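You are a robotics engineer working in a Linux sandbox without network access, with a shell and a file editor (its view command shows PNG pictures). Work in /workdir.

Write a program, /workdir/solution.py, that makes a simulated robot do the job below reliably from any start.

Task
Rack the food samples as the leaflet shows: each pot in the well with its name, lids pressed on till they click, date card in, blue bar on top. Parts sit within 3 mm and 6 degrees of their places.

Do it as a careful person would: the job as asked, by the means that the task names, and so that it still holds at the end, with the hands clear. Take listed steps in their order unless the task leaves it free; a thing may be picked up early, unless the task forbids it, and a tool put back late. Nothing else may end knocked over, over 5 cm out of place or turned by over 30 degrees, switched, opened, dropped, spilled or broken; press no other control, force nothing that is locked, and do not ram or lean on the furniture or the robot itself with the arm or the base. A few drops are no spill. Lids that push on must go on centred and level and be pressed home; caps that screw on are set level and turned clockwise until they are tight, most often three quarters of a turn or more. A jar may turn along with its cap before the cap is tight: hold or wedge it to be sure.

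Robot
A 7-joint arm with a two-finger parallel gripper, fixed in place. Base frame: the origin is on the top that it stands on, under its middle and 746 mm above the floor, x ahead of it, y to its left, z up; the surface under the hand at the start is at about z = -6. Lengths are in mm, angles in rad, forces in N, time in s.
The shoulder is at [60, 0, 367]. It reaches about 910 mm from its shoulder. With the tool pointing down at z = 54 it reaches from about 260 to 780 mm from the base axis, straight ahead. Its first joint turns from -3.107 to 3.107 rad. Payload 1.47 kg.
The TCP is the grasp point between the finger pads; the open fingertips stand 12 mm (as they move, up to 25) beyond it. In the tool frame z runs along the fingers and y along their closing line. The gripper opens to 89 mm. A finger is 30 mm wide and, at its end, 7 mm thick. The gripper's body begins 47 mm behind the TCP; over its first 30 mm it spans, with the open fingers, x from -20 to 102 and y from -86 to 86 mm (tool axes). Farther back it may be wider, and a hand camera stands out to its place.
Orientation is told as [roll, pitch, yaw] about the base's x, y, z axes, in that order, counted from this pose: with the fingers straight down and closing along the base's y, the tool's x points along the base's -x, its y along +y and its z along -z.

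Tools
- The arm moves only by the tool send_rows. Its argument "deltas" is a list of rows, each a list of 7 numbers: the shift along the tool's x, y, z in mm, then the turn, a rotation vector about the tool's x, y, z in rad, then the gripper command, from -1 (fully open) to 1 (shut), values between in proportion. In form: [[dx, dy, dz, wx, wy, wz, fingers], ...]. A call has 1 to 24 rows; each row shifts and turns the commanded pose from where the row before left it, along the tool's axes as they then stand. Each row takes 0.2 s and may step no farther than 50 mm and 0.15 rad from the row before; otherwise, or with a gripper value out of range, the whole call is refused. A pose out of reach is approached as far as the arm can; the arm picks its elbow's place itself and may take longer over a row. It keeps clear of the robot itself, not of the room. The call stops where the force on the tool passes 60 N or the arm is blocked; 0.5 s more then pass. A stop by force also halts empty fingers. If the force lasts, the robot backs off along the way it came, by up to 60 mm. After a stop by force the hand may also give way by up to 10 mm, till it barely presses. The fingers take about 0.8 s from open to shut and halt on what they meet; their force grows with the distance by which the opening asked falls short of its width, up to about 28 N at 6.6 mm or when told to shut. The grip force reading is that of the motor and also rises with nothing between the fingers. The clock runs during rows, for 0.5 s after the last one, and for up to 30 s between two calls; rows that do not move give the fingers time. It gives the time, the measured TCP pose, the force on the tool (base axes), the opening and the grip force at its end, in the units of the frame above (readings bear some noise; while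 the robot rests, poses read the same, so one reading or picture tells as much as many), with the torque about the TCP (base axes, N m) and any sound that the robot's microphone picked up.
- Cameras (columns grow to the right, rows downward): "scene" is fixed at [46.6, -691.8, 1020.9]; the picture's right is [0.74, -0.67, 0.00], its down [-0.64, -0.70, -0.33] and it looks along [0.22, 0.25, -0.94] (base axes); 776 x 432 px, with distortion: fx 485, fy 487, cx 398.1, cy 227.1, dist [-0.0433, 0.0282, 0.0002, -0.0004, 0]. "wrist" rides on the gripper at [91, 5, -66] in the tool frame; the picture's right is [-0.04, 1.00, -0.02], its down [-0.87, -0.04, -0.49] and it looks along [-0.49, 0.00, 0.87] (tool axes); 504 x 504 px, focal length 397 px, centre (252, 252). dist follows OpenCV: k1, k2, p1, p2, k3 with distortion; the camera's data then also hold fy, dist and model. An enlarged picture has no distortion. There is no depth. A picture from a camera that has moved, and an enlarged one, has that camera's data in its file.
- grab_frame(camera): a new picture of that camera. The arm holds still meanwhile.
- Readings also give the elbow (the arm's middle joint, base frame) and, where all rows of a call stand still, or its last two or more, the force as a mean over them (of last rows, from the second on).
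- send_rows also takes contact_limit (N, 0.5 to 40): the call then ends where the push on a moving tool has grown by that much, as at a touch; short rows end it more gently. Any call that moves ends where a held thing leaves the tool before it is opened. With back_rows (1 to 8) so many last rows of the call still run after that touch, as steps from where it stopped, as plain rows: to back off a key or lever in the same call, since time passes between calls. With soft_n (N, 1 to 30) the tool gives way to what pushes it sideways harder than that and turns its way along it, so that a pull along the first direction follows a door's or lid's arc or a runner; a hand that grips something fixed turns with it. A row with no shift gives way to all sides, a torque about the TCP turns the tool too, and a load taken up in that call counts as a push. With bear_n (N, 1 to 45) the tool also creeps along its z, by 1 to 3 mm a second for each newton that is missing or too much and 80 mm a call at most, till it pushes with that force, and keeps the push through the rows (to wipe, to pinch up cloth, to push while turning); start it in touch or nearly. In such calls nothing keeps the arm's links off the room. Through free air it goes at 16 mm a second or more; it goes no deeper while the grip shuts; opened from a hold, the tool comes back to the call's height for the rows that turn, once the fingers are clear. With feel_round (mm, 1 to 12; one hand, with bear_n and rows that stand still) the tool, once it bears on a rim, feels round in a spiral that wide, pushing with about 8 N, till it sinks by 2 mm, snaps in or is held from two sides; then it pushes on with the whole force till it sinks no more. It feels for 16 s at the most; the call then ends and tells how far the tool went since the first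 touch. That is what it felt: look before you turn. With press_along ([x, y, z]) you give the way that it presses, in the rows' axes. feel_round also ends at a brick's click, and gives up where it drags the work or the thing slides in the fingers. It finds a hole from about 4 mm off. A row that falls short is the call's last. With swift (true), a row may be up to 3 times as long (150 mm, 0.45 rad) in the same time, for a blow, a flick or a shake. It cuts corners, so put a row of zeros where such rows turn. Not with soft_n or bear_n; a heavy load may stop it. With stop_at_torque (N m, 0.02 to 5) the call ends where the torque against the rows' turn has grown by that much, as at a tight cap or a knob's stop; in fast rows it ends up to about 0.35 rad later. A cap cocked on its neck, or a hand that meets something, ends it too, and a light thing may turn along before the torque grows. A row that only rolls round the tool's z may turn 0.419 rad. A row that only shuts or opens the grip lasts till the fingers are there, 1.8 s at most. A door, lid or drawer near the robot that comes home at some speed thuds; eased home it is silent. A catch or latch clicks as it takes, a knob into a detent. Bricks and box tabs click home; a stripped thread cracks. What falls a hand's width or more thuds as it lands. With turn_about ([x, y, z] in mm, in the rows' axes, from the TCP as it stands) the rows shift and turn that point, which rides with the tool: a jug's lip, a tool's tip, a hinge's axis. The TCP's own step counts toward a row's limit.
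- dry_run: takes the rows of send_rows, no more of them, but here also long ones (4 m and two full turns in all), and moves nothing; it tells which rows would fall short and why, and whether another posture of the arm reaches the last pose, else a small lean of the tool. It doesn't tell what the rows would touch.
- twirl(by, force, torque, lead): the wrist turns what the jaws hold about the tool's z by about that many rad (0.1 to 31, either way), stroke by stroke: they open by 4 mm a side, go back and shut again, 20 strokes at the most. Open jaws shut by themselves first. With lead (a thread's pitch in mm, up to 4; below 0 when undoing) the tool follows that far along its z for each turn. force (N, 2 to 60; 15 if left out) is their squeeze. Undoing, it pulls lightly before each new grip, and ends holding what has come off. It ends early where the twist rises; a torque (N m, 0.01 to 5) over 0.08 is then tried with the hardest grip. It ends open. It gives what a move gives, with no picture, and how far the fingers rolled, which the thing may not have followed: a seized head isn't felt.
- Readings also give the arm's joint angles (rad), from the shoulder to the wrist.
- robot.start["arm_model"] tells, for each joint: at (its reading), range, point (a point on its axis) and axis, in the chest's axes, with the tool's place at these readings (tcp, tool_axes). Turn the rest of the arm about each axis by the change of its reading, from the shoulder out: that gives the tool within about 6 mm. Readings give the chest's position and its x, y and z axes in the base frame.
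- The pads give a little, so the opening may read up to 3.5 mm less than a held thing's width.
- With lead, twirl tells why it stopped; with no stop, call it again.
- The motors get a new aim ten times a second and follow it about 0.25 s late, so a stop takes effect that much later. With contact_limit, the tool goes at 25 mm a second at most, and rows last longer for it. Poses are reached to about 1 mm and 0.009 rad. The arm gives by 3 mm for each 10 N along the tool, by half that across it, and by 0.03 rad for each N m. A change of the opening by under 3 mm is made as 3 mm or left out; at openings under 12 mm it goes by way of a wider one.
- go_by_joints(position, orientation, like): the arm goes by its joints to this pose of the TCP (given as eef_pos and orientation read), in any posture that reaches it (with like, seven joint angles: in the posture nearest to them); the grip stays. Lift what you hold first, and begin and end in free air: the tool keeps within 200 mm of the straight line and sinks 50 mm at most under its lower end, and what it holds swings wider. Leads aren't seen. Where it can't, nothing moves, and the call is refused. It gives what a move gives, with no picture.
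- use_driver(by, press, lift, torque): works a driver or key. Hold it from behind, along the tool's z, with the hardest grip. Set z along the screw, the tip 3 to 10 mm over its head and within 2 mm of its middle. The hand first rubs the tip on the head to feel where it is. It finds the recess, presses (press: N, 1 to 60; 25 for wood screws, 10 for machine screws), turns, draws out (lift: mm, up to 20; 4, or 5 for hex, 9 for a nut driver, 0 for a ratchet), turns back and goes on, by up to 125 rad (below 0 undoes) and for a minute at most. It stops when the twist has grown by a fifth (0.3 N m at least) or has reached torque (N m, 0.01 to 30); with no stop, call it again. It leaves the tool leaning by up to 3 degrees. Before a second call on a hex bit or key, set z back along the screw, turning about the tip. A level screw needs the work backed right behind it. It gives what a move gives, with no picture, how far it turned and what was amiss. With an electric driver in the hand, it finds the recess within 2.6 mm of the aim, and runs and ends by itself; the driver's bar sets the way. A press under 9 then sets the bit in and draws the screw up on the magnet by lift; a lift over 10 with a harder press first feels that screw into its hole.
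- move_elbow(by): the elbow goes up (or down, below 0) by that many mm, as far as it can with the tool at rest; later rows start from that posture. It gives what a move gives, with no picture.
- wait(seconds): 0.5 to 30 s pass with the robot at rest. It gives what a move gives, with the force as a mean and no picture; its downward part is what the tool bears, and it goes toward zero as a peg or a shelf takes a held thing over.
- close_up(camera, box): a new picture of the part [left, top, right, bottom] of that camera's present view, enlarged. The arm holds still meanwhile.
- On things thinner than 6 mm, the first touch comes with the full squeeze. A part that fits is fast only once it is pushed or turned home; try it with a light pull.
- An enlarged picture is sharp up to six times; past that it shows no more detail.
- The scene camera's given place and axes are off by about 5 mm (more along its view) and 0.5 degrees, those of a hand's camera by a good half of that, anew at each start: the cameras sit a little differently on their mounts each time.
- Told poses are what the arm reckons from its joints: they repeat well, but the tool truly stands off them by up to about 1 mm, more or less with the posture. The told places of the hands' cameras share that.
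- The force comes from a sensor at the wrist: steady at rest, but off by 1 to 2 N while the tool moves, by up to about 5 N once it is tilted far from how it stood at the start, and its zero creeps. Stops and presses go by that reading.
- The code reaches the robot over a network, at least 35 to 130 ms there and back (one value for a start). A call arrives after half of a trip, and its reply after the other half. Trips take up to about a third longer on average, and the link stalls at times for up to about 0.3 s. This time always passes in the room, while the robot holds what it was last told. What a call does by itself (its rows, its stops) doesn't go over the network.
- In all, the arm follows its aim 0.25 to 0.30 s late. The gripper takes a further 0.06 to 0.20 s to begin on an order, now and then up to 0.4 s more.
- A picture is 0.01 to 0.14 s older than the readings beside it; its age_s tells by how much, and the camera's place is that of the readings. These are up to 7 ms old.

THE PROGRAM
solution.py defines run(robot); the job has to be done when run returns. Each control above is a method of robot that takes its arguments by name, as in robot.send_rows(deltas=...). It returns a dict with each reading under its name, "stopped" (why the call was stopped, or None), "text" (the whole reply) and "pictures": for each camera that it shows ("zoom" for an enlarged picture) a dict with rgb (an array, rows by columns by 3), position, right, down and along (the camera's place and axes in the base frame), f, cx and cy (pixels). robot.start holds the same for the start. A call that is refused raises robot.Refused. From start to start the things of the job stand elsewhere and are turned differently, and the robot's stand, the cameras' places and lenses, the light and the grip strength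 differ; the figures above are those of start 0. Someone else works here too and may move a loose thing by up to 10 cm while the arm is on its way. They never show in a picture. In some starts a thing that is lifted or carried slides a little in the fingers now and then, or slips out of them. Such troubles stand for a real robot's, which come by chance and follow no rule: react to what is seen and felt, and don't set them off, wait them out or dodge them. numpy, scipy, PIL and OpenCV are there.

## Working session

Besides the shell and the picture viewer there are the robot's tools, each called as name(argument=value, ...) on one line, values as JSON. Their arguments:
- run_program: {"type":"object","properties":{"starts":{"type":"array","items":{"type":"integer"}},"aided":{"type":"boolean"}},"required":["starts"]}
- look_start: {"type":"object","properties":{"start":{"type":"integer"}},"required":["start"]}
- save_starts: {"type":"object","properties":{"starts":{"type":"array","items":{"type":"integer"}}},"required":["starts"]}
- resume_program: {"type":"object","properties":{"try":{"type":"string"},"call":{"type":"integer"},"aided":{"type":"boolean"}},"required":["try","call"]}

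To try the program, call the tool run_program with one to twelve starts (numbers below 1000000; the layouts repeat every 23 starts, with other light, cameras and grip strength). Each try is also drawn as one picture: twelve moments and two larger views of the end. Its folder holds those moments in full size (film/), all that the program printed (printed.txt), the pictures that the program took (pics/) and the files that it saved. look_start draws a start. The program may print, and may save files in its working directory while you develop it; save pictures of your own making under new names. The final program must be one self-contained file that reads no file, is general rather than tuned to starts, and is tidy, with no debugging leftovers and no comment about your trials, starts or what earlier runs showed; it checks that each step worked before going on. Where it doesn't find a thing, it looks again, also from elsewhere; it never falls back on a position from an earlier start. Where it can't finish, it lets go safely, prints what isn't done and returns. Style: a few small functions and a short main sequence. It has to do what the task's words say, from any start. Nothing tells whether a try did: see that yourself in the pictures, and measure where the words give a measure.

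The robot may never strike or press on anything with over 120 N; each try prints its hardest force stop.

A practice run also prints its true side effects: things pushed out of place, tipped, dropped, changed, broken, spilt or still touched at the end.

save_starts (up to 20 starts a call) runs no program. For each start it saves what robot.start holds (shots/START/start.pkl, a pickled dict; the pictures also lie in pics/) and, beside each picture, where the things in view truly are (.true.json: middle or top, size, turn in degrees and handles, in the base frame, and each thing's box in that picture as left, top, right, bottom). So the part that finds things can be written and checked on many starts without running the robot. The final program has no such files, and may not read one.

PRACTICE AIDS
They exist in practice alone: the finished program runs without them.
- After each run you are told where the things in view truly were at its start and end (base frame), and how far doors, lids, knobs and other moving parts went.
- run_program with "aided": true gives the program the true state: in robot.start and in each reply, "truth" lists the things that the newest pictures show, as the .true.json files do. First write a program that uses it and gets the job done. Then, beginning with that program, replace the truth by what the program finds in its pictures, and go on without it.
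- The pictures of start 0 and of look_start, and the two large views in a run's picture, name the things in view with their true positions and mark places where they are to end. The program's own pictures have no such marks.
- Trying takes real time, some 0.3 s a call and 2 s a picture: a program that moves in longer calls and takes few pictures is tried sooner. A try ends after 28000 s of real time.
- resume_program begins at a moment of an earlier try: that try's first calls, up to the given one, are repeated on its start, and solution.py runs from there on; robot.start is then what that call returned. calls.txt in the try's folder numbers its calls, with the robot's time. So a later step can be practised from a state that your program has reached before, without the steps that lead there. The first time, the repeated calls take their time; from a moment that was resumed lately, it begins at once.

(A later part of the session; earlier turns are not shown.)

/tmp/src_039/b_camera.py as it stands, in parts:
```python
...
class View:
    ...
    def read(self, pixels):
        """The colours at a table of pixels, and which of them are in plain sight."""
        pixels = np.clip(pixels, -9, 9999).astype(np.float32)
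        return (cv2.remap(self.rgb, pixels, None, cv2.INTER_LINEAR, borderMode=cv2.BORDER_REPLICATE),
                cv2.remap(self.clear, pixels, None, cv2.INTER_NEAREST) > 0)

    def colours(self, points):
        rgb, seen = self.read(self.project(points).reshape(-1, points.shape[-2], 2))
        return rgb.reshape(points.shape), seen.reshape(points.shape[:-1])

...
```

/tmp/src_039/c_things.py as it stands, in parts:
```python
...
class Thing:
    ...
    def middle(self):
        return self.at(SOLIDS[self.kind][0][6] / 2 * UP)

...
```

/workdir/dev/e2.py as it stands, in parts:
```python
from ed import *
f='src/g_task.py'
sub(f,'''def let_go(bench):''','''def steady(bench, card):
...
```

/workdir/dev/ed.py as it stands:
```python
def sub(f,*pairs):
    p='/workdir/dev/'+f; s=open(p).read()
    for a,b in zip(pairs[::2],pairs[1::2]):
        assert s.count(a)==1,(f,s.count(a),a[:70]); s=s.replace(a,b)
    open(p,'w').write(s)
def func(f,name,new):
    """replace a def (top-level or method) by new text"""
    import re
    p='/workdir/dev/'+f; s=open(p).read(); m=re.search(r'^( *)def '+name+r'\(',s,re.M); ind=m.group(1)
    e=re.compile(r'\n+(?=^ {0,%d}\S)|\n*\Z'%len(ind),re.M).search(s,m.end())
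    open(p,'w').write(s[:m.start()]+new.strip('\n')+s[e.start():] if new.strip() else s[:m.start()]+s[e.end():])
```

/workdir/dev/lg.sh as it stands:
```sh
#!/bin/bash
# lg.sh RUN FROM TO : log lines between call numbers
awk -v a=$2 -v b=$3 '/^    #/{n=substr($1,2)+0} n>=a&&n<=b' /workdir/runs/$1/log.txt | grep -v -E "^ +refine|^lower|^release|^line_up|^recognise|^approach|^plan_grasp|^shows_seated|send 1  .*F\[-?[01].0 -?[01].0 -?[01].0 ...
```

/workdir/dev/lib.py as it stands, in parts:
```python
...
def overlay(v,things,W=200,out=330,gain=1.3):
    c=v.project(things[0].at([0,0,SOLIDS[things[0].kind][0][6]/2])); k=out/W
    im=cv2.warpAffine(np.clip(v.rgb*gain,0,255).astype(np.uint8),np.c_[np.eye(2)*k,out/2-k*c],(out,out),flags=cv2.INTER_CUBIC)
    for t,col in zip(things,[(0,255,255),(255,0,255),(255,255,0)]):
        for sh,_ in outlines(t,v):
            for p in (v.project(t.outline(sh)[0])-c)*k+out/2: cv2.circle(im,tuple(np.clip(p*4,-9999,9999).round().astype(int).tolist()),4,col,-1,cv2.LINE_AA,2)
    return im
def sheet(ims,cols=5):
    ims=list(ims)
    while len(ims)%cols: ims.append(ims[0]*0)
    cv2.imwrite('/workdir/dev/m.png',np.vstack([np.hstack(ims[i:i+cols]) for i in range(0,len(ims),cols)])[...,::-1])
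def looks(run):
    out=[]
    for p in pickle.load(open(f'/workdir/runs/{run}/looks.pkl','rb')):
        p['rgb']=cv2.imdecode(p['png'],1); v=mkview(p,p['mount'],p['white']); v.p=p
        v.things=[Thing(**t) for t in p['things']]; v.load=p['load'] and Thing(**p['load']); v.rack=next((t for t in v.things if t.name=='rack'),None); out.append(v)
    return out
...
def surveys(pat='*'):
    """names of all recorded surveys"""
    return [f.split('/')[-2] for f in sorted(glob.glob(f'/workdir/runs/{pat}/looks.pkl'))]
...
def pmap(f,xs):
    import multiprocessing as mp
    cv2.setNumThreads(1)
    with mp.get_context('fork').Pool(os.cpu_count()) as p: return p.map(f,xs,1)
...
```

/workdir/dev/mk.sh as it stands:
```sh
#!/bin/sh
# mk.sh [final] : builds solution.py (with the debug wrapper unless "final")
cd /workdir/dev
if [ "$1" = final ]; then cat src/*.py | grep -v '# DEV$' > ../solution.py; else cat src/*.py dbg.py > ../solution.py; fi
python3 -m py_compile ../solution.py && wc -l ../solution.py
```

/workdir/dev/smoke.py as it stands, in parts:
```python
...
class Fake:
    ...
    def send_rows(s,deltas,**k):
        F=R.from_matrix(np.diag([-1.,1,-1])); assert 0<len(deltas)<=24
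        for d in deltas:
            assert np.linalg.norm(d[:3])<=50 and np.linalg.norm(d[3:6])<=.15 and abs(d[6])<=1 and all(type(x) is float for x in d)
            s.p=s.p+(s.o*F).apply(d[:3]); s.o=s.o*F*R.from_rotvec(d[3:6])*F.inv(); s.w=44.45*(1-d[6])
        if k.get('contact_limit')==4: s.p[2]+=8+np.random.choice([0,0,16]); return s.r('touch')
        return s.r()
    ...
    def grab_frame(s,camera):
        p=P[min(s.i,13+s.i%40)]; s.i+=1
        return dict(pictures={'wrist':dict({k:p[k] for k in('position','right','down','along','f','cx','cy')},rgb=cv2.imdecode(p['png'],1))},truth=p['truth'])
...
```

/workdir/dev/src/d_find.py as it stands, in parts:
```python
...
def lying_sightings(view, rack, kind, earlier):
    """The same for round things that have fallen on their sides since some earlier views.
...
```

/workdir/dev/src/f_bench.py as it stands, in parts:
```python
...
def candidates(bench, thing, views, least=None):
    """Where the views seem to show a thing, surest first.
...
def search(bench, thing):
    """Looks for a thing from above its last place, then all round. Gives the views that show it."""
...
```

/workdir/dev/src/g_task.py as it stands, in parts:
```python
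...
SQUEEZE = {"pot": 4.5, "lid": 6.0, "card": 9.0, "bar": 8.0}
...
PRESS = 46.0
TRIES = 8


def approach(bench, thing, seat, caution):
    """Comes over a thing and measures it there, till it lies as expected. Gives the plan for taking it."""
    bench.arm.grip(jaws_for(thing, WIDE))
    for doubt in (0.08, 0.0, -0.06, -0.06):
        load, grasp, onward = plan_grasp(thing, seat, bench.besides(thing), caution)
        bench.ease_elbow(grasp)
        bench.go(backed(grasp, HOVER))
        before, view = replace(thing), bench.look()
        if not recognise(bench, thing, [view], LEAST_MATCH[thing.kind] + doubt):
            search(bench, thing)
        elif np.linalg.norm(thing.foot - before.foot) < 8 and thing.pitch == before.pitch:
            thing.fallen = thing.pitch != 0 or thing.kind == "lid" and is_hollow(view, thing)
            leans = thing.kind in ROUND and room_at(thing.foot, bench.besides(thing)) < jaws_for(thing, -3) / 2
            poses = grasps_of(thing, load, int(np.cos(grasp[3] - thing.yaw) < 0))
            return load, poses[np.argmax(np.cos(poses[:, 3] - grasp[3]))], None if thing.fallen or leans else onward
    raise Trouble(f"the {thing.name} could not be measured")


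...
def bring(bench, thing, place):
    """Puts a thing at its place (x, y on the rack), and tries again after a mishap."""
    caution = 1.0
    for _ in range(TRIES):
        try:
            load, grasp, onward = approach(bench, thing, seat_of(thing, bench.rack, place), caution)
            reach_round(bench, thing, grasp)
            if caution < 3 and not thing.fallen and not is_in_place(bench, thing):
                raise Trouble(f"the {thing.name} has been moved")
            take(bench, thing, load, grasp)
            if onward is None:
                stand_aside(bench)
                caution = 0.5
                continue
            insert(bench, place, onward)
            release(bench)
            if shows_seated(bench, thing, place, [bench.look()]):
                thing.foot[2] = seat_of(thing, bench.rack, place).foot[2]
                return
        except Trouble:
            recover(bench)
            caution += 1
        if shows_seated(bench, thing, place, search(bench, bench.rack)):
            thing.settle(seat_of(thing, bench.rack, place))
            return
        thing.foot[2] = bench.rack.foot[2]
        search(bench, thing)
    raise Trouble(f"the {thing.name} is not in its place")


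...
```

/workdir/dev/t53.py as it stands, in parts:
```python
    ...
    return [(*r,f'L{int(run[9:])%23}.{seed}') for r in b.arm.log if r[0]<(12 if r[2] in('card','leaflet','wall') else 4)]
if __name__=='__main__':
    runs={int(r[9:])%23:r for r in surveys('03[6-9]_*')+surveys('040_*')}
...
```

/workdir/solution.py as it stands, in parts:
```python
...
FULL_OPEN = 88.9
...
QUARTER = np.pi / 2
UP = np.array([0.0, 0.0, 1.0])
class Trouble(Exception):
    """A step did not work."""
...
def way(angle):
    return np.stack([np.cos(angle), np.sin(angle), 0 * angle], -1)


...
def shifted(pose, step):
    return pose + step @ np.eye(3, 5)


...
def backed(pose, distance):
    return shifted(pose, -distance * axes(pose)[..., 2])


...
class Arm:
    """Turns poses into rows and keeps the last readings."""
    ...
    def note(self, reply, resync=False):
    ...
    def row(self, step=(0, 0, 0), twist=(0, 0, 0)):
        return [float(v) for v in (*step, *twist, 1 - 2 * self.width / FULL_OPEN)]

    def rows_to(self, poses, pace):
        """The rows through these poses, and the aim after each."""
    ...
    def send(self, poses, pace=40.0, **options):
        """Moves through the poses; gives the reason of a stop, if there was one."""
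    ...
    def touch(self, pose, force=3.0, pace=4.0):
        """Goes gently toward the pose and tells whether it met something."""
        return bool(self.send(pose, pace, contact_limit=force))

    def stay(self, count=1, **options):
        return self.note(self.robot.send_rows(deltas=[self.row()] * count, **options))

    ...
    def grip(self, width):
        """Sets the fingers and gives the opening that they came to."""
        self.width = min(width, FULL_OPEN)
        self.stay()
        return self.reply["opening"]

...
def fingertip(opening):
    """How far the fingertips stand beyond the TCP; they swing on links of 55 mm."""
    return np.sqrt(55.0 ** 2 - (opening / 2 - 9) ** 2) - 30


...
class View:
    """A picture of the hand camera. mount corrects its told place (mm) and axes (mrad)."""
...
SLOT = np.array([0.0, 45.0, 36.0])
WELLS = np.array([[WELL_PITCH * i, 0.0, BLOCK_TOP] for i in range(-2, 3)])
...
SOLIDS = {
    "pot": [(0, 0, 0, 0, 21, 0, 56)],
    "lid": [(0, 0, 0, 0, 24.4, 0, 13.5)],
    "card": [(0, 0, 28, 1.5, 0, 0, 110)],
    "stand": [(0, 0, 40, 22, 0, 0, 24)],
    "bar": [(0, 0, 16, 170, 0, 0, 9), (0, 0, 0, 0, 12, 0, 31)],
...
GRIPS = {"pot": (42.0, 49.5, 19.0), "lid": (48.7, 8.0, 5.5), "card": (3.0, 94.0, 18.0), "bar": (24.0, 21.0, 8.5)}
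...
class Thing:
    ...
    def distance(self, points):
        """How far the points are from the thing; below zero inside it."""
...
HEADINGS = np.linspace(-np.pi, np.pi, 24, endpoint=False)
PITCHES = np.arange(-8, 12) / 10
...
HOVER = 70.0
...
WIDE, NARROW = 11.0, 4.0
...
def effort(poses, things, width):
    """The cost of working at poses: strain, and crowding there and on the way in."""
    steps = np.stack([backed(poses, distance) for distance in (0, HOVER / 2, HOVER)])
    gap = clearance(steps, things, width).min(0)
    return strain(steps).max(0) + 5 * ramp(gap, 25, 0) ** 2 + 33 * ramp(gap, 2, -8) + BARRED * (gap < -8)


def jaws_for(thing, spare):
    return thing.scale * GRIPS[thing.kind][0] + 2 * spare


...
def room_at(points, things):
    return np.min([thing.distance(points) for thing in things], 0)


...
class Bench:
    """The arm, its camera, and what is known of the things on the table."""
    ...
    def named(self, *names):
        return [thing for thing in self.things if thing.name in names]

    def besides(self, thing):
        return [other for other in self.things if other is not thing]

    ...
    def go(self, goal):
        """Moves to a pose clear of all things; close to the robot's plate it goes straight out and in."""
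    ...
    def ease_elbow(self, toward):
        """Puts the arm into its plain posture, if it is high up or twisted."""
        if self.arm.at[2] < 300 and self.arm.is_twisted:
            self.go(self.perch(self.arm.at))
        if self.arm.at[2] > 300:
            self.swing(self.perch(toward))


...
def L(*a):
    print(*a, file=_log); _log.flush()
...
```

```bash
cd /workdir/dev; cat > t55.py <<'E'
import re,glob,collections,numpy as np
rows=[]
for f in sorted(glob.glob('../runs/0[2-4]*_*/log.txt')):
    T=open(f).read().split('\n'); run=f.split('/')[2]
    sc=[float(re.search(r' (\d\.\d+) \[',l).group(1)) for l in T if l.startswith('  cal')]
    if not sc: continue
    for i,l in enumerate(T):
        m=re.match(r'take (\w+)',l)
        if not m: continue
        F=None; slip=0; n=0
        for k in T[i+1:]:
            g=re.search(r'\[(\S+) (\S+) (\S+)\] F\S+ \S+ \S+ w([\d.]+)/(-?\d+)',k)
            if g and F is None and int(g.group(5))>2: F=(float(g.group(4)),int(g.group(5)),float(g.group(2)))
            elif g and F: n+=1
            if 'left the tool' in k: slip=f"call+{n} "+re.search(r'send \d+',k).group(0)+' '+re.search(r'row \d+',k).group(0);break
            if k.startswith('release') or k.startswith('take'): break
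        if F: rows.append((run,m.group(1),*F,sc[-1],slip))
for r in rows:
    if r[-1]: print(*r)
for food in ('stew','rice','peas','beetroot','custard'):
    R=[r for r in rows if r[1]==food]; print(food,len(R),sum(r[3]<14 for r in R), [(round(s,2),sum(r[3]<14 for r in R if s<=r[5]<s+.04),sum(1 for r in R if s<=r[5]<s+.04)) for s in np.arange(.92,1.08,.04)])
E
python3 t55.py
```

```text
022_start15 lid 48.1 16 0.0 0.986 call+2 send 24 row 24
022_start6 beetroot 42.0 19 0.0 1.013 call+2 send 24 row 15
023_start3 rice 42.4 18 -0.0 1.029 call+1 send 5 row 5
023_start5 beetroot 43.5 6 0.0 1.081 call+6 send 3 row 3
023_start6 custard 41.3 6 -0.0 1.012 call+2 send 24 row 16
025_start13 rice 43.2 18 0.0 1.067 call+1 send 5 row 5
025_start14 lid 46.8 20 0.1 0.974 call+2 send 24 row 8
025_start8 rice 39.2 19 -0.0 0.956 call+2 send 24 row 8
025_start8 peas 38.4 19 -0.4 0.956 call+2 send 12 row 11
025_start8 peas 38.8 17 -0.47 0.956 call+1 send 6 row 6
025_start8 peas 38.8 17 1.1 0.956 call+1 send 5 row 5
025_start8 custard 38.8 8 -0.5 0.956 call+2 send 17 row 7
026_start19 custard 44.0 9 -0.8 1.07 call+1 send 7 row 7
026_start19 custard 43.5 9 -0.7 1.07 call+3 send 11 row 11
026_start20 beetroot 44.4 19 0.0 1.071 call+2 send 24 row 23
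026_start41 bar 25.2 27 -0.0 1.062 call+2 send 17 row 1
026_start53 beetroot 38.4 20 0.0 0.931 call+2 send 24 row 10
026_start53 lid 44.9 21 -0.0 0.931 call+2 send 20 row 11
026_start67 peas 39.5 18 -0.4 0.955 call+2 send 23 row 18
026_start67 peas 38.7 18 0.4 0.955 call+3 send 20 row 7
029_start41 bar 25.2 27 0.0 1.062 call+2 send 17 row 9
034_start92 rice 41.5 19 -0.0 1.037 call+2 send 18 row 6
034_start94 custard 41.9 8 -0.5 1.04 call+2 send 17 row 8
034_start94 lid 49.9 17 0.0 1.04 call+2 send 24 row 1
034_start95 custard 41.2 6 -0.6 1.03 call+2 send 21 row 8
036_start103 beetroot 42.9 19 -0.0 1.04 call+2 send 24 row 14
036_start105 beetroot 44.1 18 -0.4 1.067 call+2 send 23 row 10
036_start94 lid 49.9 17 0.0 1.039 call+2 send 24 row 7
037_start109 custard 37.5 5 0.0 0.947 call+2 send 24 row 10
037_start111 custard 43.6 10 -0.8 1.072 call+1 send 7 row 7
037_start111 lid 52.0 16 0.0 1.072 call+2 send 24 row 6
037_start113 beetroot 39.6 19 -0.8 0.956 call+4 send 7 row 5
038_start115 lid 50.0 22 0.8 1.035 call+2 send 21 row 21
038_start118 peas 42.2 19 -0.3 1.028 call+2 send 19 row 7
038_start118 lid 49.6 17 0.0 1.028 call+2 send 17 row 1
038_start120 lid 52.0 16 0.19 1.083 call+2 send 19 row 19
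039_start125 lid 44.8 16 0.4 0.932 call+3 send 16 row 11
039_start125 lid 44.5 17 0.1 0.932 call+1 send 4 row 4
039_start130 beetroot 40.8 18 0.9 0.986 call+1 send 5 row 5
040_start136 beetroot 39.3 17 -0.0 0.954 call+1 send 5 row 5
040_start156 lid 51.7 22 -0.0 1.061 call+2 send 20 row 6
041_start146 lid 45.6 19 0.0 0.954 call+2 send 24 row 10
041_start147 custard 38.8 7 -0.0 0.981 call+2 send 24 row 6
041_start147 lid 47.2 18 -0.0 0.981 call+2 send 24 row 19
041_start151 stew 43.6 19 -0.0 1.069 call+2 send 24 row 7
041_start154 lid 52.4 17 0.0 1.079 call+2 send 24 row 6
042_start160 rice 43.2 4 -0.0 1.063 call+1 send 5 row 5
042_start182 peas 39.6 19 0.0 0.952 call+2 send 12 row 7
042_start182 custard 38.1 8 0.01 0.952 call+1 send 5 row 5
042_start182 custard 38.7 10 0.0 0.952 call+1 send 5 row 5
042_start182 custard 38.1 7 0.0 0.952 call+2 send 24 row 12
stew 165 10 [(np.float64(0.92), 1, 34), (np.float64(0.96), 2, 30), (np.float64(1.0), 2, 40), (np.float64(1.04), 5, 56), (np.float64(1.08), 0, 5)]
rice 178 13 [(np.float64(0.92), 1, 39), (np.float64(0.96), 4, 26), (np.float64(1.0), 3, 52), (np.float64(1.04), 5, 52), (np.float64(1.08), 0, 9)]
peas 190 10 [(np.float64(0.92), 1, 58), (np.float64(0.96), 5, 27), (np.float64(1.0), 2, 45), (np.float64(1.04), 2, 55), (np.float64(1.08), 0, 5)]
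beetroot 191 10 [(np.float64(0.92), 0, 45), (np.float64(0.96), 2, 40), (np.float64(1.0), 3, 44), (np.float64(1.04), 3, 57), (np.float64(1.08), 2, 5)]
custard 190 190 [(np.float64(0.92), 43, 43), (np.float64(0.96), 33, 33), (np.float64(1.0), 46, 46), (np.float64(1.04), 63, 63), (np.float64(1.08), 5, 5)]
```

```bash
cd /workdir/dev; ./lg.sh 042_start182 396 404; echo ...; ./lg.sh 042_start182 457 464; grep -E '^  -> \[' ../runs/042_start182/log.txt | tail -14; cat lib.py | head -70
```

```text
-> [214.85 -372.7 35.34 4.64 0.2] stretch 303 spin -0.5 regrasp
#398 send 13  t721 [216.2 -358.4 103.8] [0 0.2 1.5] F[0 0 -1] w62.4/0 q[-0.4 0.3 -0.6 2.7 0.3 0.1 0.3]  
look 90 #400
-> err[0.5 0 1] tilt 90/0 true 88
reach_round custard
#403 send 13 cl8 t726 [216.8 -367.6 58] [0 0.2 1.49] F[0 0 1] w48.3/0 q[-0.7 0.4 -0.3 2.6 0.4 0 0.2]  TOUCH 10
!! TROUBLE in reach_round the fingers did not get round the custard
recover
...
-> [215.37 -374.28 35.58 4.64 0.1] stretch 321 spin -0.5 regrasp
#458 send 7  t858 [216.4 -367.3 105.1] [0 0.1 1.5] F[0 0 -1] w60.3/0 q[-0.6 0.3 -0.5 2.6 0.3 0.3 0.3]  
look 107 #460
-> err[0.5 -0.6 1] tilt 90/0 true 88
reach_round custard
#463 send 13 cl8 t863 [216.6 -371.2 57.3] [0 0.1 1.49] F[0 0 0] w48.3/0 q[-0.8 0.4 -0.3 2.5 0.5 0.1 0.2]  TOUCH 11
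!! TROUBLE in reach_round the fingers did not get round the custard
recover
  -> [258.51 -68.49 54.82 -0.79 -0.4] stretch 236 spin -0.5 regrasp
  -> [286.28 -347.62 52.75 -1.05 0.0] stretch 345 spin -0.1 
  -> [233.07 -382.98 52.75 0.0 0.0] stretch 351 spin 1.1 
  -> [152.32 27.04 57.48 0.0 -0.8] stretch 233 spin -0.3 regrasp
  -> [164.97 24.04 57.48 0.0 -0.8] stretch 245 spin -0.2 regrasp
  -> [-54.76 -331.77 52.75 -1.83 0.0] stretch 283 spin 0.1 
  -> [305.33 -244.65 52.75 -0.79 0.0] stretch 279 spin -0.0 
  -> [266.01 -300.19 35.67 4.1 0.0] stretch 300 spin -1.2 regrasp
  -> [245.85 -295.33 35.34 4.04 0.2] stretch 276 spin -1.2 regrasp
  -> [291.49 -248.62 35.67 4.45 0.0] stretch 277 spin -1.0 regrasp
  -> [214.85 -372.7 35.34 4.64 0.2] stretch 303 spin -0.5 regrasp
  -> [215.37 -374.28 35.58 4.64 0.1] stretch 321 spin -0.5 regrasp
  -> [215.17 -372.71 35.34 4.65 0.2] stretch 303 spin -0.5 regrasp
  -> [218.47 -375.57 35.67 4.63 0.0] stretch 342 spin -0.5 regrasp
import glob, pickle, time, sys, os
exec(''.join(open(f).read() for f in sorted(glob.glob('/workdir/dev/src/*.py'))))
np.set_printoptions(suppress=True, precision=2, linewidth=200)
def mkview(p, mount=np.zeros(6), white=1.0):
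    v = View(dict(p, tcp=p['at']), p['axes'], p['opening'], mount, white); v.tag = p.get('tag'); return v
def datasets(pat='01[01]_*'):
    for f in sorted(glob.glob(f'/workdir/runs/{pat}/views.pkl')):
        yield (f.split('/')[-2],) + pickle.load(open(f, 'rb'))
def calibrated():
    cal=pickle.load(open('/workdir/dev/cal.pkl','rb'))
    for name,pics,known in datasets():
        foot,yaw,s,m=cal[name]; rack=Thing('rack',foot,yaw,s); w=white_of(mkview(pics[1],m),rack)
        yield name,[mkview(p,m,w) for p in pics],known,rack
ROBOT=Thing('robot',np.zeros(3))
def overlay(v,things,W=200,out=330,gain=1.3):
    c=v.project(things[0].at([0,0,SOLIDS[things[0].kind][0][6]/2])); k=out/W
    im=cv2.warpAffine(np.clip(v.rgb*gain,0,255).astype(np.uint8),np.c_[np.eye(2)*k,out/2-k*c],(out,out),flags=cv2.INTER_CUBIC)
    for t,col in zip(things,[(0,255,255),(255,0,255),(255,255,0)]):
        for sh,_ in outlines(t,v):
            for p in (v.project(t.outline(sh)[0])-c)*k+out/2: cv2.circle(im,tuple(np.clip(p*4,-9999,9999).round().astype(int).tolist()),4,col,-1,cv2.LINE_AA,2)
    return im
def sheet(ims,cols=5):
    ims=list(ims)
    while len(ims)%cols: ims.append(ims[0]*0)
    cv2.imwrite('/workdir/dev/m.png',np.vstack([np.hstack(ims[i:i+cols]) for i in range(0,len(ims),cols)])[...,::-1])
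def looks(run):
    out=[]
    for p in pickle.load(open(f'/workdir/runs/{run}/looks.pkl','rb')):
        p['rgb']=cv2.imdecode(p['png'],1); v=mkview(p,p['mount'],p['white']); v.p=p
        v.things=[Thing(**t) for t in p['things']]; v.load=p['load'] and Thing(**p['load']); v.rack=next((t for t in v.things if t.name=='rack'),None); out.append(v)
    return out
def true_of(v,t):
    key={'card':'date'}.get(t.name,t.name); h=max(b[6] for b in SOLIDS[t.kind])/2
    u=min((u for u in v.p['truth'] if key in u['name']),key=lambda u:np.linalg.norm(t.at([0,0,h])-u['centre']))
    return Thing(t.name,np.array(u['centre'])-h*t.scale*UP,t.yaw,t.scale),u
def draw(v,things,hid=(),k=2,gain=1.4):
    im=cv2.resize(np.clip(v.rgb*gain,0,255).astype(np.uint8),None,fx=k,fy=k,interpolation=cv2.INTER_CUBIC)
    for t,col in zip(things,[(0,255,255),(255,0,255),(255,255,0)]):
        for sh,_ in outlines(t,v):
            P=t.at(sh[0]); P=P[in_sight(P,v,hid)]
            for p in (v.project(P)+.5)*k-.5: cv2.circle(im,tuple(np.clip(p*4,-9999,9999).round().astype(int).tolist()),7,col,-1,cv2.LINE_AA,2)
    return im
def surveys(pat='*'):
    """names of all recorded surveys"""
    return [f.split('/')[-2] for f in sorted(glob.glob(f'/workdir/runs/{pat}/looks.pkl'))]
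def survey_of(run):
    L=looks(run); i=([i for i,v in enumerate(L) if len(v.things)>14]+[len(L)])[0]
    T={}
    for v in L[:i]:
        for u in v.p['truth']: T[(u['name'],*u['centre'])]=u
    V=[v for v in L[:i] if v.rack][:6]
    return V,V[0].rack,list(T.values())
def off(t,T):
    return min((np.linalg.norm(t.foot[:2]-u['centre'][:2]) for u in T if {'card':'date'}.get(t.name,t.name) in u['name']),default=999)
def pmap(f,xs):
    import multiprocessing as mp
    cv2.setNumThreads(1)
    with mp.get_context('fork').Pool(os.cpu_count()) as p: return p.map(f,xs,1)
def close_looks(run,kinds,mark='take '):
    """(index, view, thing, true foot) for the look before each take"""
    ls=open(f'/workdir/runs/{run}/log.txt').read().split('\n'); Ls=None
    for i,l in enumerate(ls):
        if not l.startswith(mark): continue
        j=i-1
        while not ls[j].startswith('    look') and not ls[j].startswith('    #'): j-=1
        name=l.split()[1]; name={'card':'stand'}.get(name,name)
        if not ls[j].startswith('    look') or ('pot' if name in FOODS else name) not in kinds: continue
        Ls=Ls or looks(run); k=int(ls[j].split()[1]); v=Ls[k]
        t=min((t for t in v.things if t.name==name),key=lambda t:np.linalg.norm(t.foot-v.p['at']))
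        if t.pitch or not any(name in u["name"] for u in v.p["truth"]): continue
```

```bash
cd /workdir/dev; python3 - <<'E'
from ed import *
sub('src/g_task.py','''def approach(bench, thing, seat, caution):''','''def pull_out(bench, pot):
    """If a fallen pot lies close along another thing, the fingers take it by its ends and draw it away."""
    arm, others, length = bench.arm, bench.besides(pot), pot.scale * SOLIDS["pot"][0][6]
    poses = np.array([[*pot.middle, pot.yaw + side, pitch] for side, pitch in product((-QUARTER, QUARTER), PITCHES)])
    poses = backed(poses, fingertip(length) - 4)
    costs = effort(poses, others, length + 16) + 5 * np.abs(poses[:, 4])
    if room_at(pot.middle + 10 * UP, others) > 31 or costs.min() > 30:
        return
    pose, steps = poses[np.argmin(costs)], 35 * way(HEADINGS)
    arm.grip(length + 16)
    bench.ease_elbow(pose)
    bench.go(backed(pose, HOVER))
    if not arm.touch(pose, 8.0, 5.0):
        arm.grip(length - SQUEEZE["pot"])
        arm.touch(shifted(pose, steps[np.argmax(room_at(pot.middle + steps, others))] + 2 * UP), 8.0)
        arm.grip(length + 16)
    pot.foot = pot.foot + (arm.at - pose[:3]) * [1, 1, 0]
    arm.send(backed(arm.pose, HOVER), 15.0)


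def approach(bench, thing, seat, caution):''',
'''        try:
            load, grasp, onward = approach(''','''        try:
            if thing.kind == "pot" and thing.pitch:
                pull_out(bench, thing)
            load, grasp, onward = approach(''',
'''        bench.arm.grip(jaws_for(thing, WIDE))
        bench.go(backed(grasp, HOVER))
        reach_round''','''        bench.arm.grip(jaws_for(thing, WIDE))
        bench.ease_elbow(grasp)
        bench.go(backed(grasp, HOVER))
        reach_round''','TRIES = 8','TRIES = 12')
E
cat > inj.py <<'E'


# ======== DEV ONLY: lets loads fall at random moments of a carry, to practise the recovery
_P = dict(pot=PPOT, lid=PLID, card=PCARD, bar=PBAR); _rng = None; _done = set()
_move = Arm.move
def _move2(arm, poses, pace=40.0):
    global _rng
    fr = _sys._getframe(1); b = fr.f_locals.get('self')
    if _rng is None: _rng = np.random.default_rng(int(arm.robot.start['pictures']['wrist']['rgb'].sum()))
    if fr.f_code.co_name == 'go' and b.held and id(b.held) not in _done and _rng.random() < _P[b.held.kind]:
        _done.add(id(b.held))
        rows, aims = arm.rows_to(poses, pace); k = int(_rng.integers(len(rows)))
        rows = (rows + [arm.row()] * 3)[:k + 3]
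        for r in rows[k:]: r[6] = max(-1.0, r[6] - 2 * 14 / FULL_OPEN)
        L('!! INJECT', b.held.name, k, 'of', len(aims))
        for f in range(0, len(rows), 24): arm.note(arm.robot.send_rows(deltas=rows[f:f + 24]), resync=True)
        arm.stay(); arm.note(arm.reply, resync=True)
        raise Trouble('injected drop')
    return _move(arm, poses, pace)
Arm.move = _move2
_bring = bring
def bring(bench, thing, place):
    try: _bring(bench, thing, place); L('!! BROUGHT', thing.name, id(thing) in _done)
    except Trouble as e: L('!! GAVE UP', thing.name, e); raise
E
cat > mki.sh <<'E'
#!/bin/sh
# mki.sh POT LID CARD BAR : debug build that drops loads with these chances
cd /workdir/dev; ./mk.sh && python3 smoke.py && sed "s/PPOT/$1/;s/PLID/$2/;s/PCARD/$3/;s/PBAR/$4/" inj.py >> ../solution.py && python3 smoke.py
E
chmod +x mki.sh; ./mk.sh && python3 smoke.py
```

```text
1621 ../solution.py
smoke done
```

```bash
cd /workdir/dev; ls | tr '\n' ' '; grep -c pull_out src/g_task.py; sed -n 339,343p ../runs/042_start182/calls.txt | cut -c1-120
```

```text
brief.py cal.pkl dbg.py e1.py e2.py e3.py ed.py ev.sh geo.py geo2.py geo3.py inj.py lay.py lg.sh lib.py m.png mk.sh mki.sh mont.py old_g_task.txt plate.py sc0.png sc1.png sc2.png sc3.png show.sh smoke.py src src_old survey.py sz.py t1.py t10.py t11.py t12.py t13.py t14.py t15.py t16.py t17.py t18.py t19.py t2.py t20.py t21.py t22.pkl t22.py t23.py t24.py t25.py t26.py t27.py t28.py t29.py t3.py t30.py t31.py t32.py t33.py t34.py t35.py t36.py t37.py t38.py t4.py t40.py t41.py t42.py t43.py t44.py t45.py t46.py t47.py t48.py t5.py t50.py t51.py t52.py t53.py t54.py t55.py t6.py t7.py t8.py t9.py t_col.py t_det.py t_det0.py t_dim.py t_fit.py t_plan.py t_rack.py v1.py v2.py v3.py x.py x1.py x2.py x3.npy x3.py x4.py x5.py x6.py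 x_base.py 2
339 588.9 s send_rows
340 590.1 s send_rows
341 591.7 s send_rows
342 592.5 s send_rows
343 594.7 s send_rows
```

```bash
cd /workdir/dev; cat > mkr.py <<'E'
"""mkr.py RUN CALL WELL : debug build for resume_program: search and bring the last thing handled (WELL 0-4, or 5 = slot)"""
import sys,pickle,base64,cv2,os,numpy as np
run,call,well=sys.argv[1],int(sys.argv[2]),int(sys.argv[3])
P=pickle.load(open(f'/workdir/runs/{run}/looks.pkl','rb'))
now=next(p for p in P if p['call']>call); early=[p for p in P if any(t['name']=='rack' for t in p['things'])][:6]
for p in early: p['png']=cv2.imencode('.jpg',cv2.imdecode(p['png'],1),[1,93])[1]; p['truth']=p['things']=0
blob=base64.b64encode(pickle.dumps((now['things'],now['mount'],now['white'],early),2)).decode()
os.system('/workdir/dev/mk.sh')
open('/workdir/solution.py','a').write(f'''
def _run(robot):
    import base64
    things, mount, white, early = pickle.loads(base64.b64decode("{blob}"))
    robot.start = dict(robot.send_rows(deltas=[[0.0] * 6 + [-1.0]]), pictures=robot.grab_frame(camera="wrist")["pictures"])
    b = Bench(robot); b.mount, b.white, b.things = mount, white, [Thing(**t) for t in things]; b.rack, = b.named("rack")
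    b.earlier = [View(dict(p, tcp=p["at"], rgb=cv2.imdecode(p["png"], 1)), p["axes"], p["opening"], mount, white) for p in early]
    thing = b.things[-1]; b.rack.contents = [t for t in b.things[:-1] if t is not b.rack and t.kind in GRIPS and b.rack.distance(t.foot * [1, 1, 0] + b.rack.foot * UP) < 1]
    thing.foot[2] = b.rack.foot[2]; search(b, thing); bring(b, thing, [*WELLS, SLOT][{well}])
''')
E
python3 mkr.py 042_start182 342 4; ls -la ../solution.py
```

```text
1621 ../solution.py
-rw-r--r-- 1 agent agent 771803 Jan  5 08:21 ../solution.py
```

resume_program(try="042_start182", call=342, aided=true)

```text
start 182: the program ran to its end; ended at 655 s after 42 calls; force stops 0; side effects: none; picture: runs/043_start182/film.png
truly, at the start (base frame, mm): sample rack middle [141.0, -383.0, 41.0], turned -95.0 degrees; stew sample pot middle [304.0, -363.0, 25.0], turned 144.0 degrees; rice sample pot middle [-32.0, -338.0, 25.0], turned -26.0 degrees; peas sample pot middle [257.0, -64.0, 25.0], turned -39.0 degrees; custard sample pot middle [306.0, -244.0, 25.0], turned 88.0 degrees; date card middle [282.0, -516.0, 55.0], turned -116.0 degrees; keeper bar middle [38.0, -354.0, 13.0], turned -92.0 degrees; pot lid middle [-90.0, -530.0, 5.0], turned 101.0 degrees; pot lid middle [154.0, -624.0, 5.0], turned 57.0 degrees; pot lid middle [-47.0, -687.0, 5.0], turned 87.0 degrees; pot lid middle [126.0, -710.0, 5.0], turned -144.0 degrees; pot lid middle [52.0, -596.0, 5.0], turned -63.0 degrees; leaflet middle [458.0, -261.0, 125.0], turned -88.0 degrees; card stand middle [284.0, -517.0, 10.0], turned -116.0 degrees
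truly, at the end (base frame, mm): sample rack middle [141.0, -383.0, 41.0], turned -95.0 degrees; stew sample pot middle [153.0, -273.0, 36.0], turned 108.0 degrees; rice sample pot middle [148.0, -329.0, 36.0], turned 29.0 degrees; peas sample pot middle [143.0, -383.0, 36.0], turned 81.0 degrees; beetroot sample pot middle [139.0, -439.0, 36.0], turned -13.0 degrees; custard sample pot middle [214.0, -396.0, 18.0], turned -8.0 degrees; date card middle [282.0, -516.0, 55.0], turned -116.0 degrees; keeper bar middle [38.0, -354.0, 13.0], turned -92.0 degrees; pot lid middle [-90.0, -530.0, 5.0], turned 101.0 degrees; pot lid middle [154.0, -624.0, 5.0], turned 57.0 degrees; pot lid middle [-47.0, -687.0, 5.0], turned 87.0 degrees; pot lid middle [126.0, -710.0, 5.0], turned -144.0 degrees; pot lid middle [52.0, -596.0, 5.0], turned -63.0 degrees
LOT][4])
                                    ~~~~~~^^^^^^^^^^
  File "solution.py", line 1588, in inner
    try: out = fn(*a, **k)
               ~~^^^^^^^^^
  File "solution.py", line 1196, in search
    raise Trouble(f"the {thing.name} was not found")
<run_path>.Trouble: the custard was not found
```

```bash
cd /workdir/dev; cat > t56.py <<'E'
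import lib
from lib import *
lib.L=lambda *a:0
V=looks('043_start182'); E=[v for v in looks('042_start182') if v.rack][:6]
b=Bench.__new__(Bench); b.things=V[0].things; b.rack=V[0].rack; b.earlier=E; t=b.things[-1]; c=np.array([214,-396,18.])
ims=[]
for i,v in enumerate(V):
    S=[(round(s,2),th.name,th.middle.round(),round(v.colours(top)[1].mean(),1),round(b.rack.distance(np.linspace(top.mean(0), v.eye, 80)).min())) for s,th,top in lying_sightings(v,b.rack,'pot',E) if np.linalg.norm(th.middle-c)<25]
    print(i,S[:3])
    if i<5: ims.append(overlay(v,[Thing('custard',c-26.5*way(4.64),4.64,t.scale,QUARTER)],W=120))
sheet(ims)
E
python3 t56.py
```

```text
0 [(np.float64(0.58), 'stew', array([ 213., -391.,   19.]), np.float64(1.0), 19), (np.float64(0.3), 'stew', array([ 213., -405.,   19.]), np.float64(1.0), 19), (np.float64(0.66), 'rice', array([ 213., -378.,   19.]), np.float64(1.0), 19)]
1 [(np.float64(0.34), 'rice', array([ 214., -408.,   19.]), np.float64(0.9), 13)]
2 [(np.float64(0.35), 'stew', array([ 220., -382.,   19.]), np.float64(1.0), 15), (np.float64(0.49), 'rice', array([ 220., -382.,   19.]), np.float64(1.0), 15), (np.float64(0.47), 'rice', array([ 216., -408.,   19.]), np.float64(1.0), 15)]
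3 []
4 [(np.float64(0.7), 'stew', array([ 211., -383.,   19.]), np.float64(1.0), 17), (np.float64(0.51), 'rice', array([ 211., -383.,   19.]), np.float64(1.0), 17), (np.float64(0.71), 'rice', array([ 211., -409.,   19.]), np.float64(1.0), 17)]
5 [(np.float64(0.44), 'stew', array([ 211., -402.,   19.]), np.float64(1.0), 17), (np.float64(0.24), 'stew', array([ 211., -402.,   19.]), np.float64(1.0), 17), (np.float64(0.57), 'custard', array([ 211., -402.,   19.]), np.float64(1.0), 17)]
6 []
7 [(np.float64(0.07), 'stew', array([ 215., -400.,   19.]), np.float64(0.4), 0), (np.float64(-0.04), 'custard', array([ 215., -400.,   19.]), np.float64(0.4), 0)]
8 []
9 []
10 [(np.float64(0.58), 'stew', array([ 211., -383.,   19.]), np.float64(1.0), 17), (np.float64(0.53), 'rice', array([ 211., -383.,   19.]), np.float64(1.0), 17), (np.float64(0.6), 'rice', array([ 211., -409.,   19.]), np.float64(1.0), 17)]
11 []
12 []
```

View /workdir/dev/m.png

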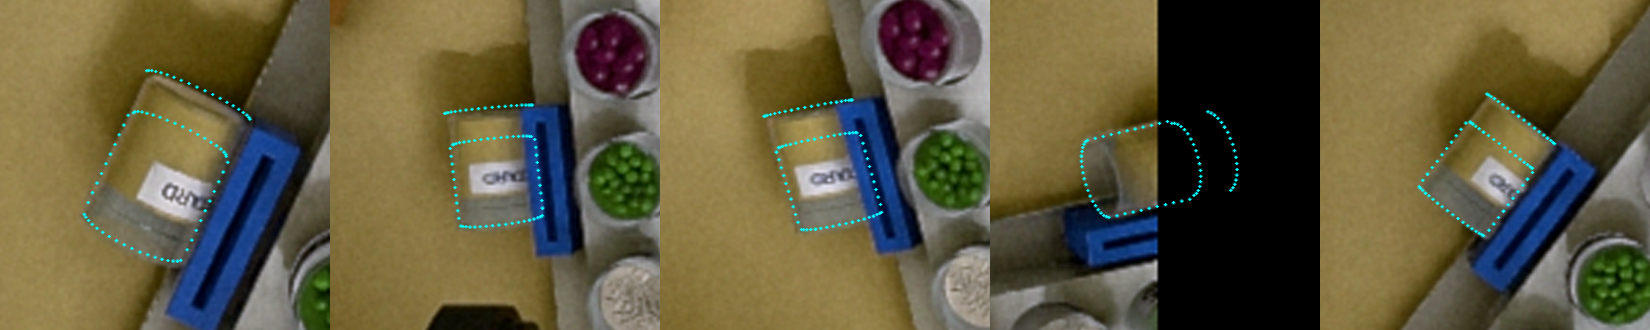

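```bash
cd /workdir/dev; cat > t57.py <<'E'
"""all recorded searches for a thing that truly lay on its side: is it found in the first view / first 7 views?"""
import lib,re
from lib import *
lib.L=lambda *a:0
def cases(run):
    T=open(f'/workdir/runs/{run}/log.txt').read().split('\n'); out=[]
    if not any(re.search(r'tilt (8\d|9\d)$',l) for l in T): return out
    for i,l in enumerate(T):
        if re.match(r'search (?!rack)',l):
            k=next((int(x.split()[1]) for x in T[i:] if x.startswith('    look')),None)
            if k is not None: out.append((run,k,l.split()[1]))
    return out
def one(job):
    run,k,name=job; V=looks(run); E=[v for v in looks(run.replace('043','042')) if v.rack][:6]
    b=Bench.__new__(Bench); b.things=V[k].things; b.rack=V[k].rack; b.earlier=E
    t=[t for t in b.things if t.name==name][-1]
    W=[V[k]]
    for v in V[k+1:k+7]:
        if v.p['at'][2]>330: W.append(v)
        else: break
    U=[u for v in W for u in v.p['truth'] if name in u['name'] and 75<u.get('tilt',0)<105]
    if not U: return None
    c=np.array(U[0]['centre']); res=[]
    for views in (W[:1],W)[:1+(len(W)>1)]:
        C=candidates(b,t,views); res.append(' '.join(f"{np.linalg.norm(x.middle-c):.0f}{'' if x.pitch else 'U'}" for x in C[:4]) or '-')
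    return f"{run[:3]}_{run[9:]}.{k} {name[:4]}: "+' | '.join(res)
if __name__=='__main__':
    J=sum([cases(r) for r in surveys(sys.argv[1])],[])
    print(';  '.join(r for r in pmap(one,J) if r))
E
time python3 t57.py '0[2-4]*'
```

```text
multiprocessing.pool.RemoteTraceback: 
"""
Traceback (most recent call last):
  File "/workdir/dev/t57.py", line 25, in one
    C=candidates(b,t,views); res.append(' '.join(f"{np.linalg.norm(x.middle-c):.0f}{'' if x.pitch else 'U'}" for x in C[:4]) or '-')
  File "<string>", line 1165, in candidates
  File "<string>", line 768, in spot
  File "<string>", line 768, in <genexpr>
  File "<string>", line 753, in sightings
  File "<string>", line 707, in upright_sightings
KeyError: 'card'
"""

The above exception was the direct cause of the following exception:

Traceback (most recent call last):
  File "/workdir/dev/t57.py", line 29, in <module>
    print(';  '.join(r for r in pmap(one,J) if r))
                                ~~~~^^^^^^^
  File "/workdir/dev/lib.py", line 58, in pmap
    with mp.get_context('fork').Pool(os.cpu_count()) as p: return p.map(f,xs,1)
                                                                  ~~~~~^^^^^^^^
KeyError: 'card'

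real	4m22.312s
user	8m11.827s
sys	0m6.454s
```

```bash
cd /workdir/dev; sed -i "s/search (?!rack)/search (?!rack|card|bar)/" t57.py; ./mki.sh 0.6 0.6 0 0; (python3 t57.py '0[2-4]*' > t57.out 2>&1 &) 
```

```text
1621 ../solution.py
smoke done
smoke done
```

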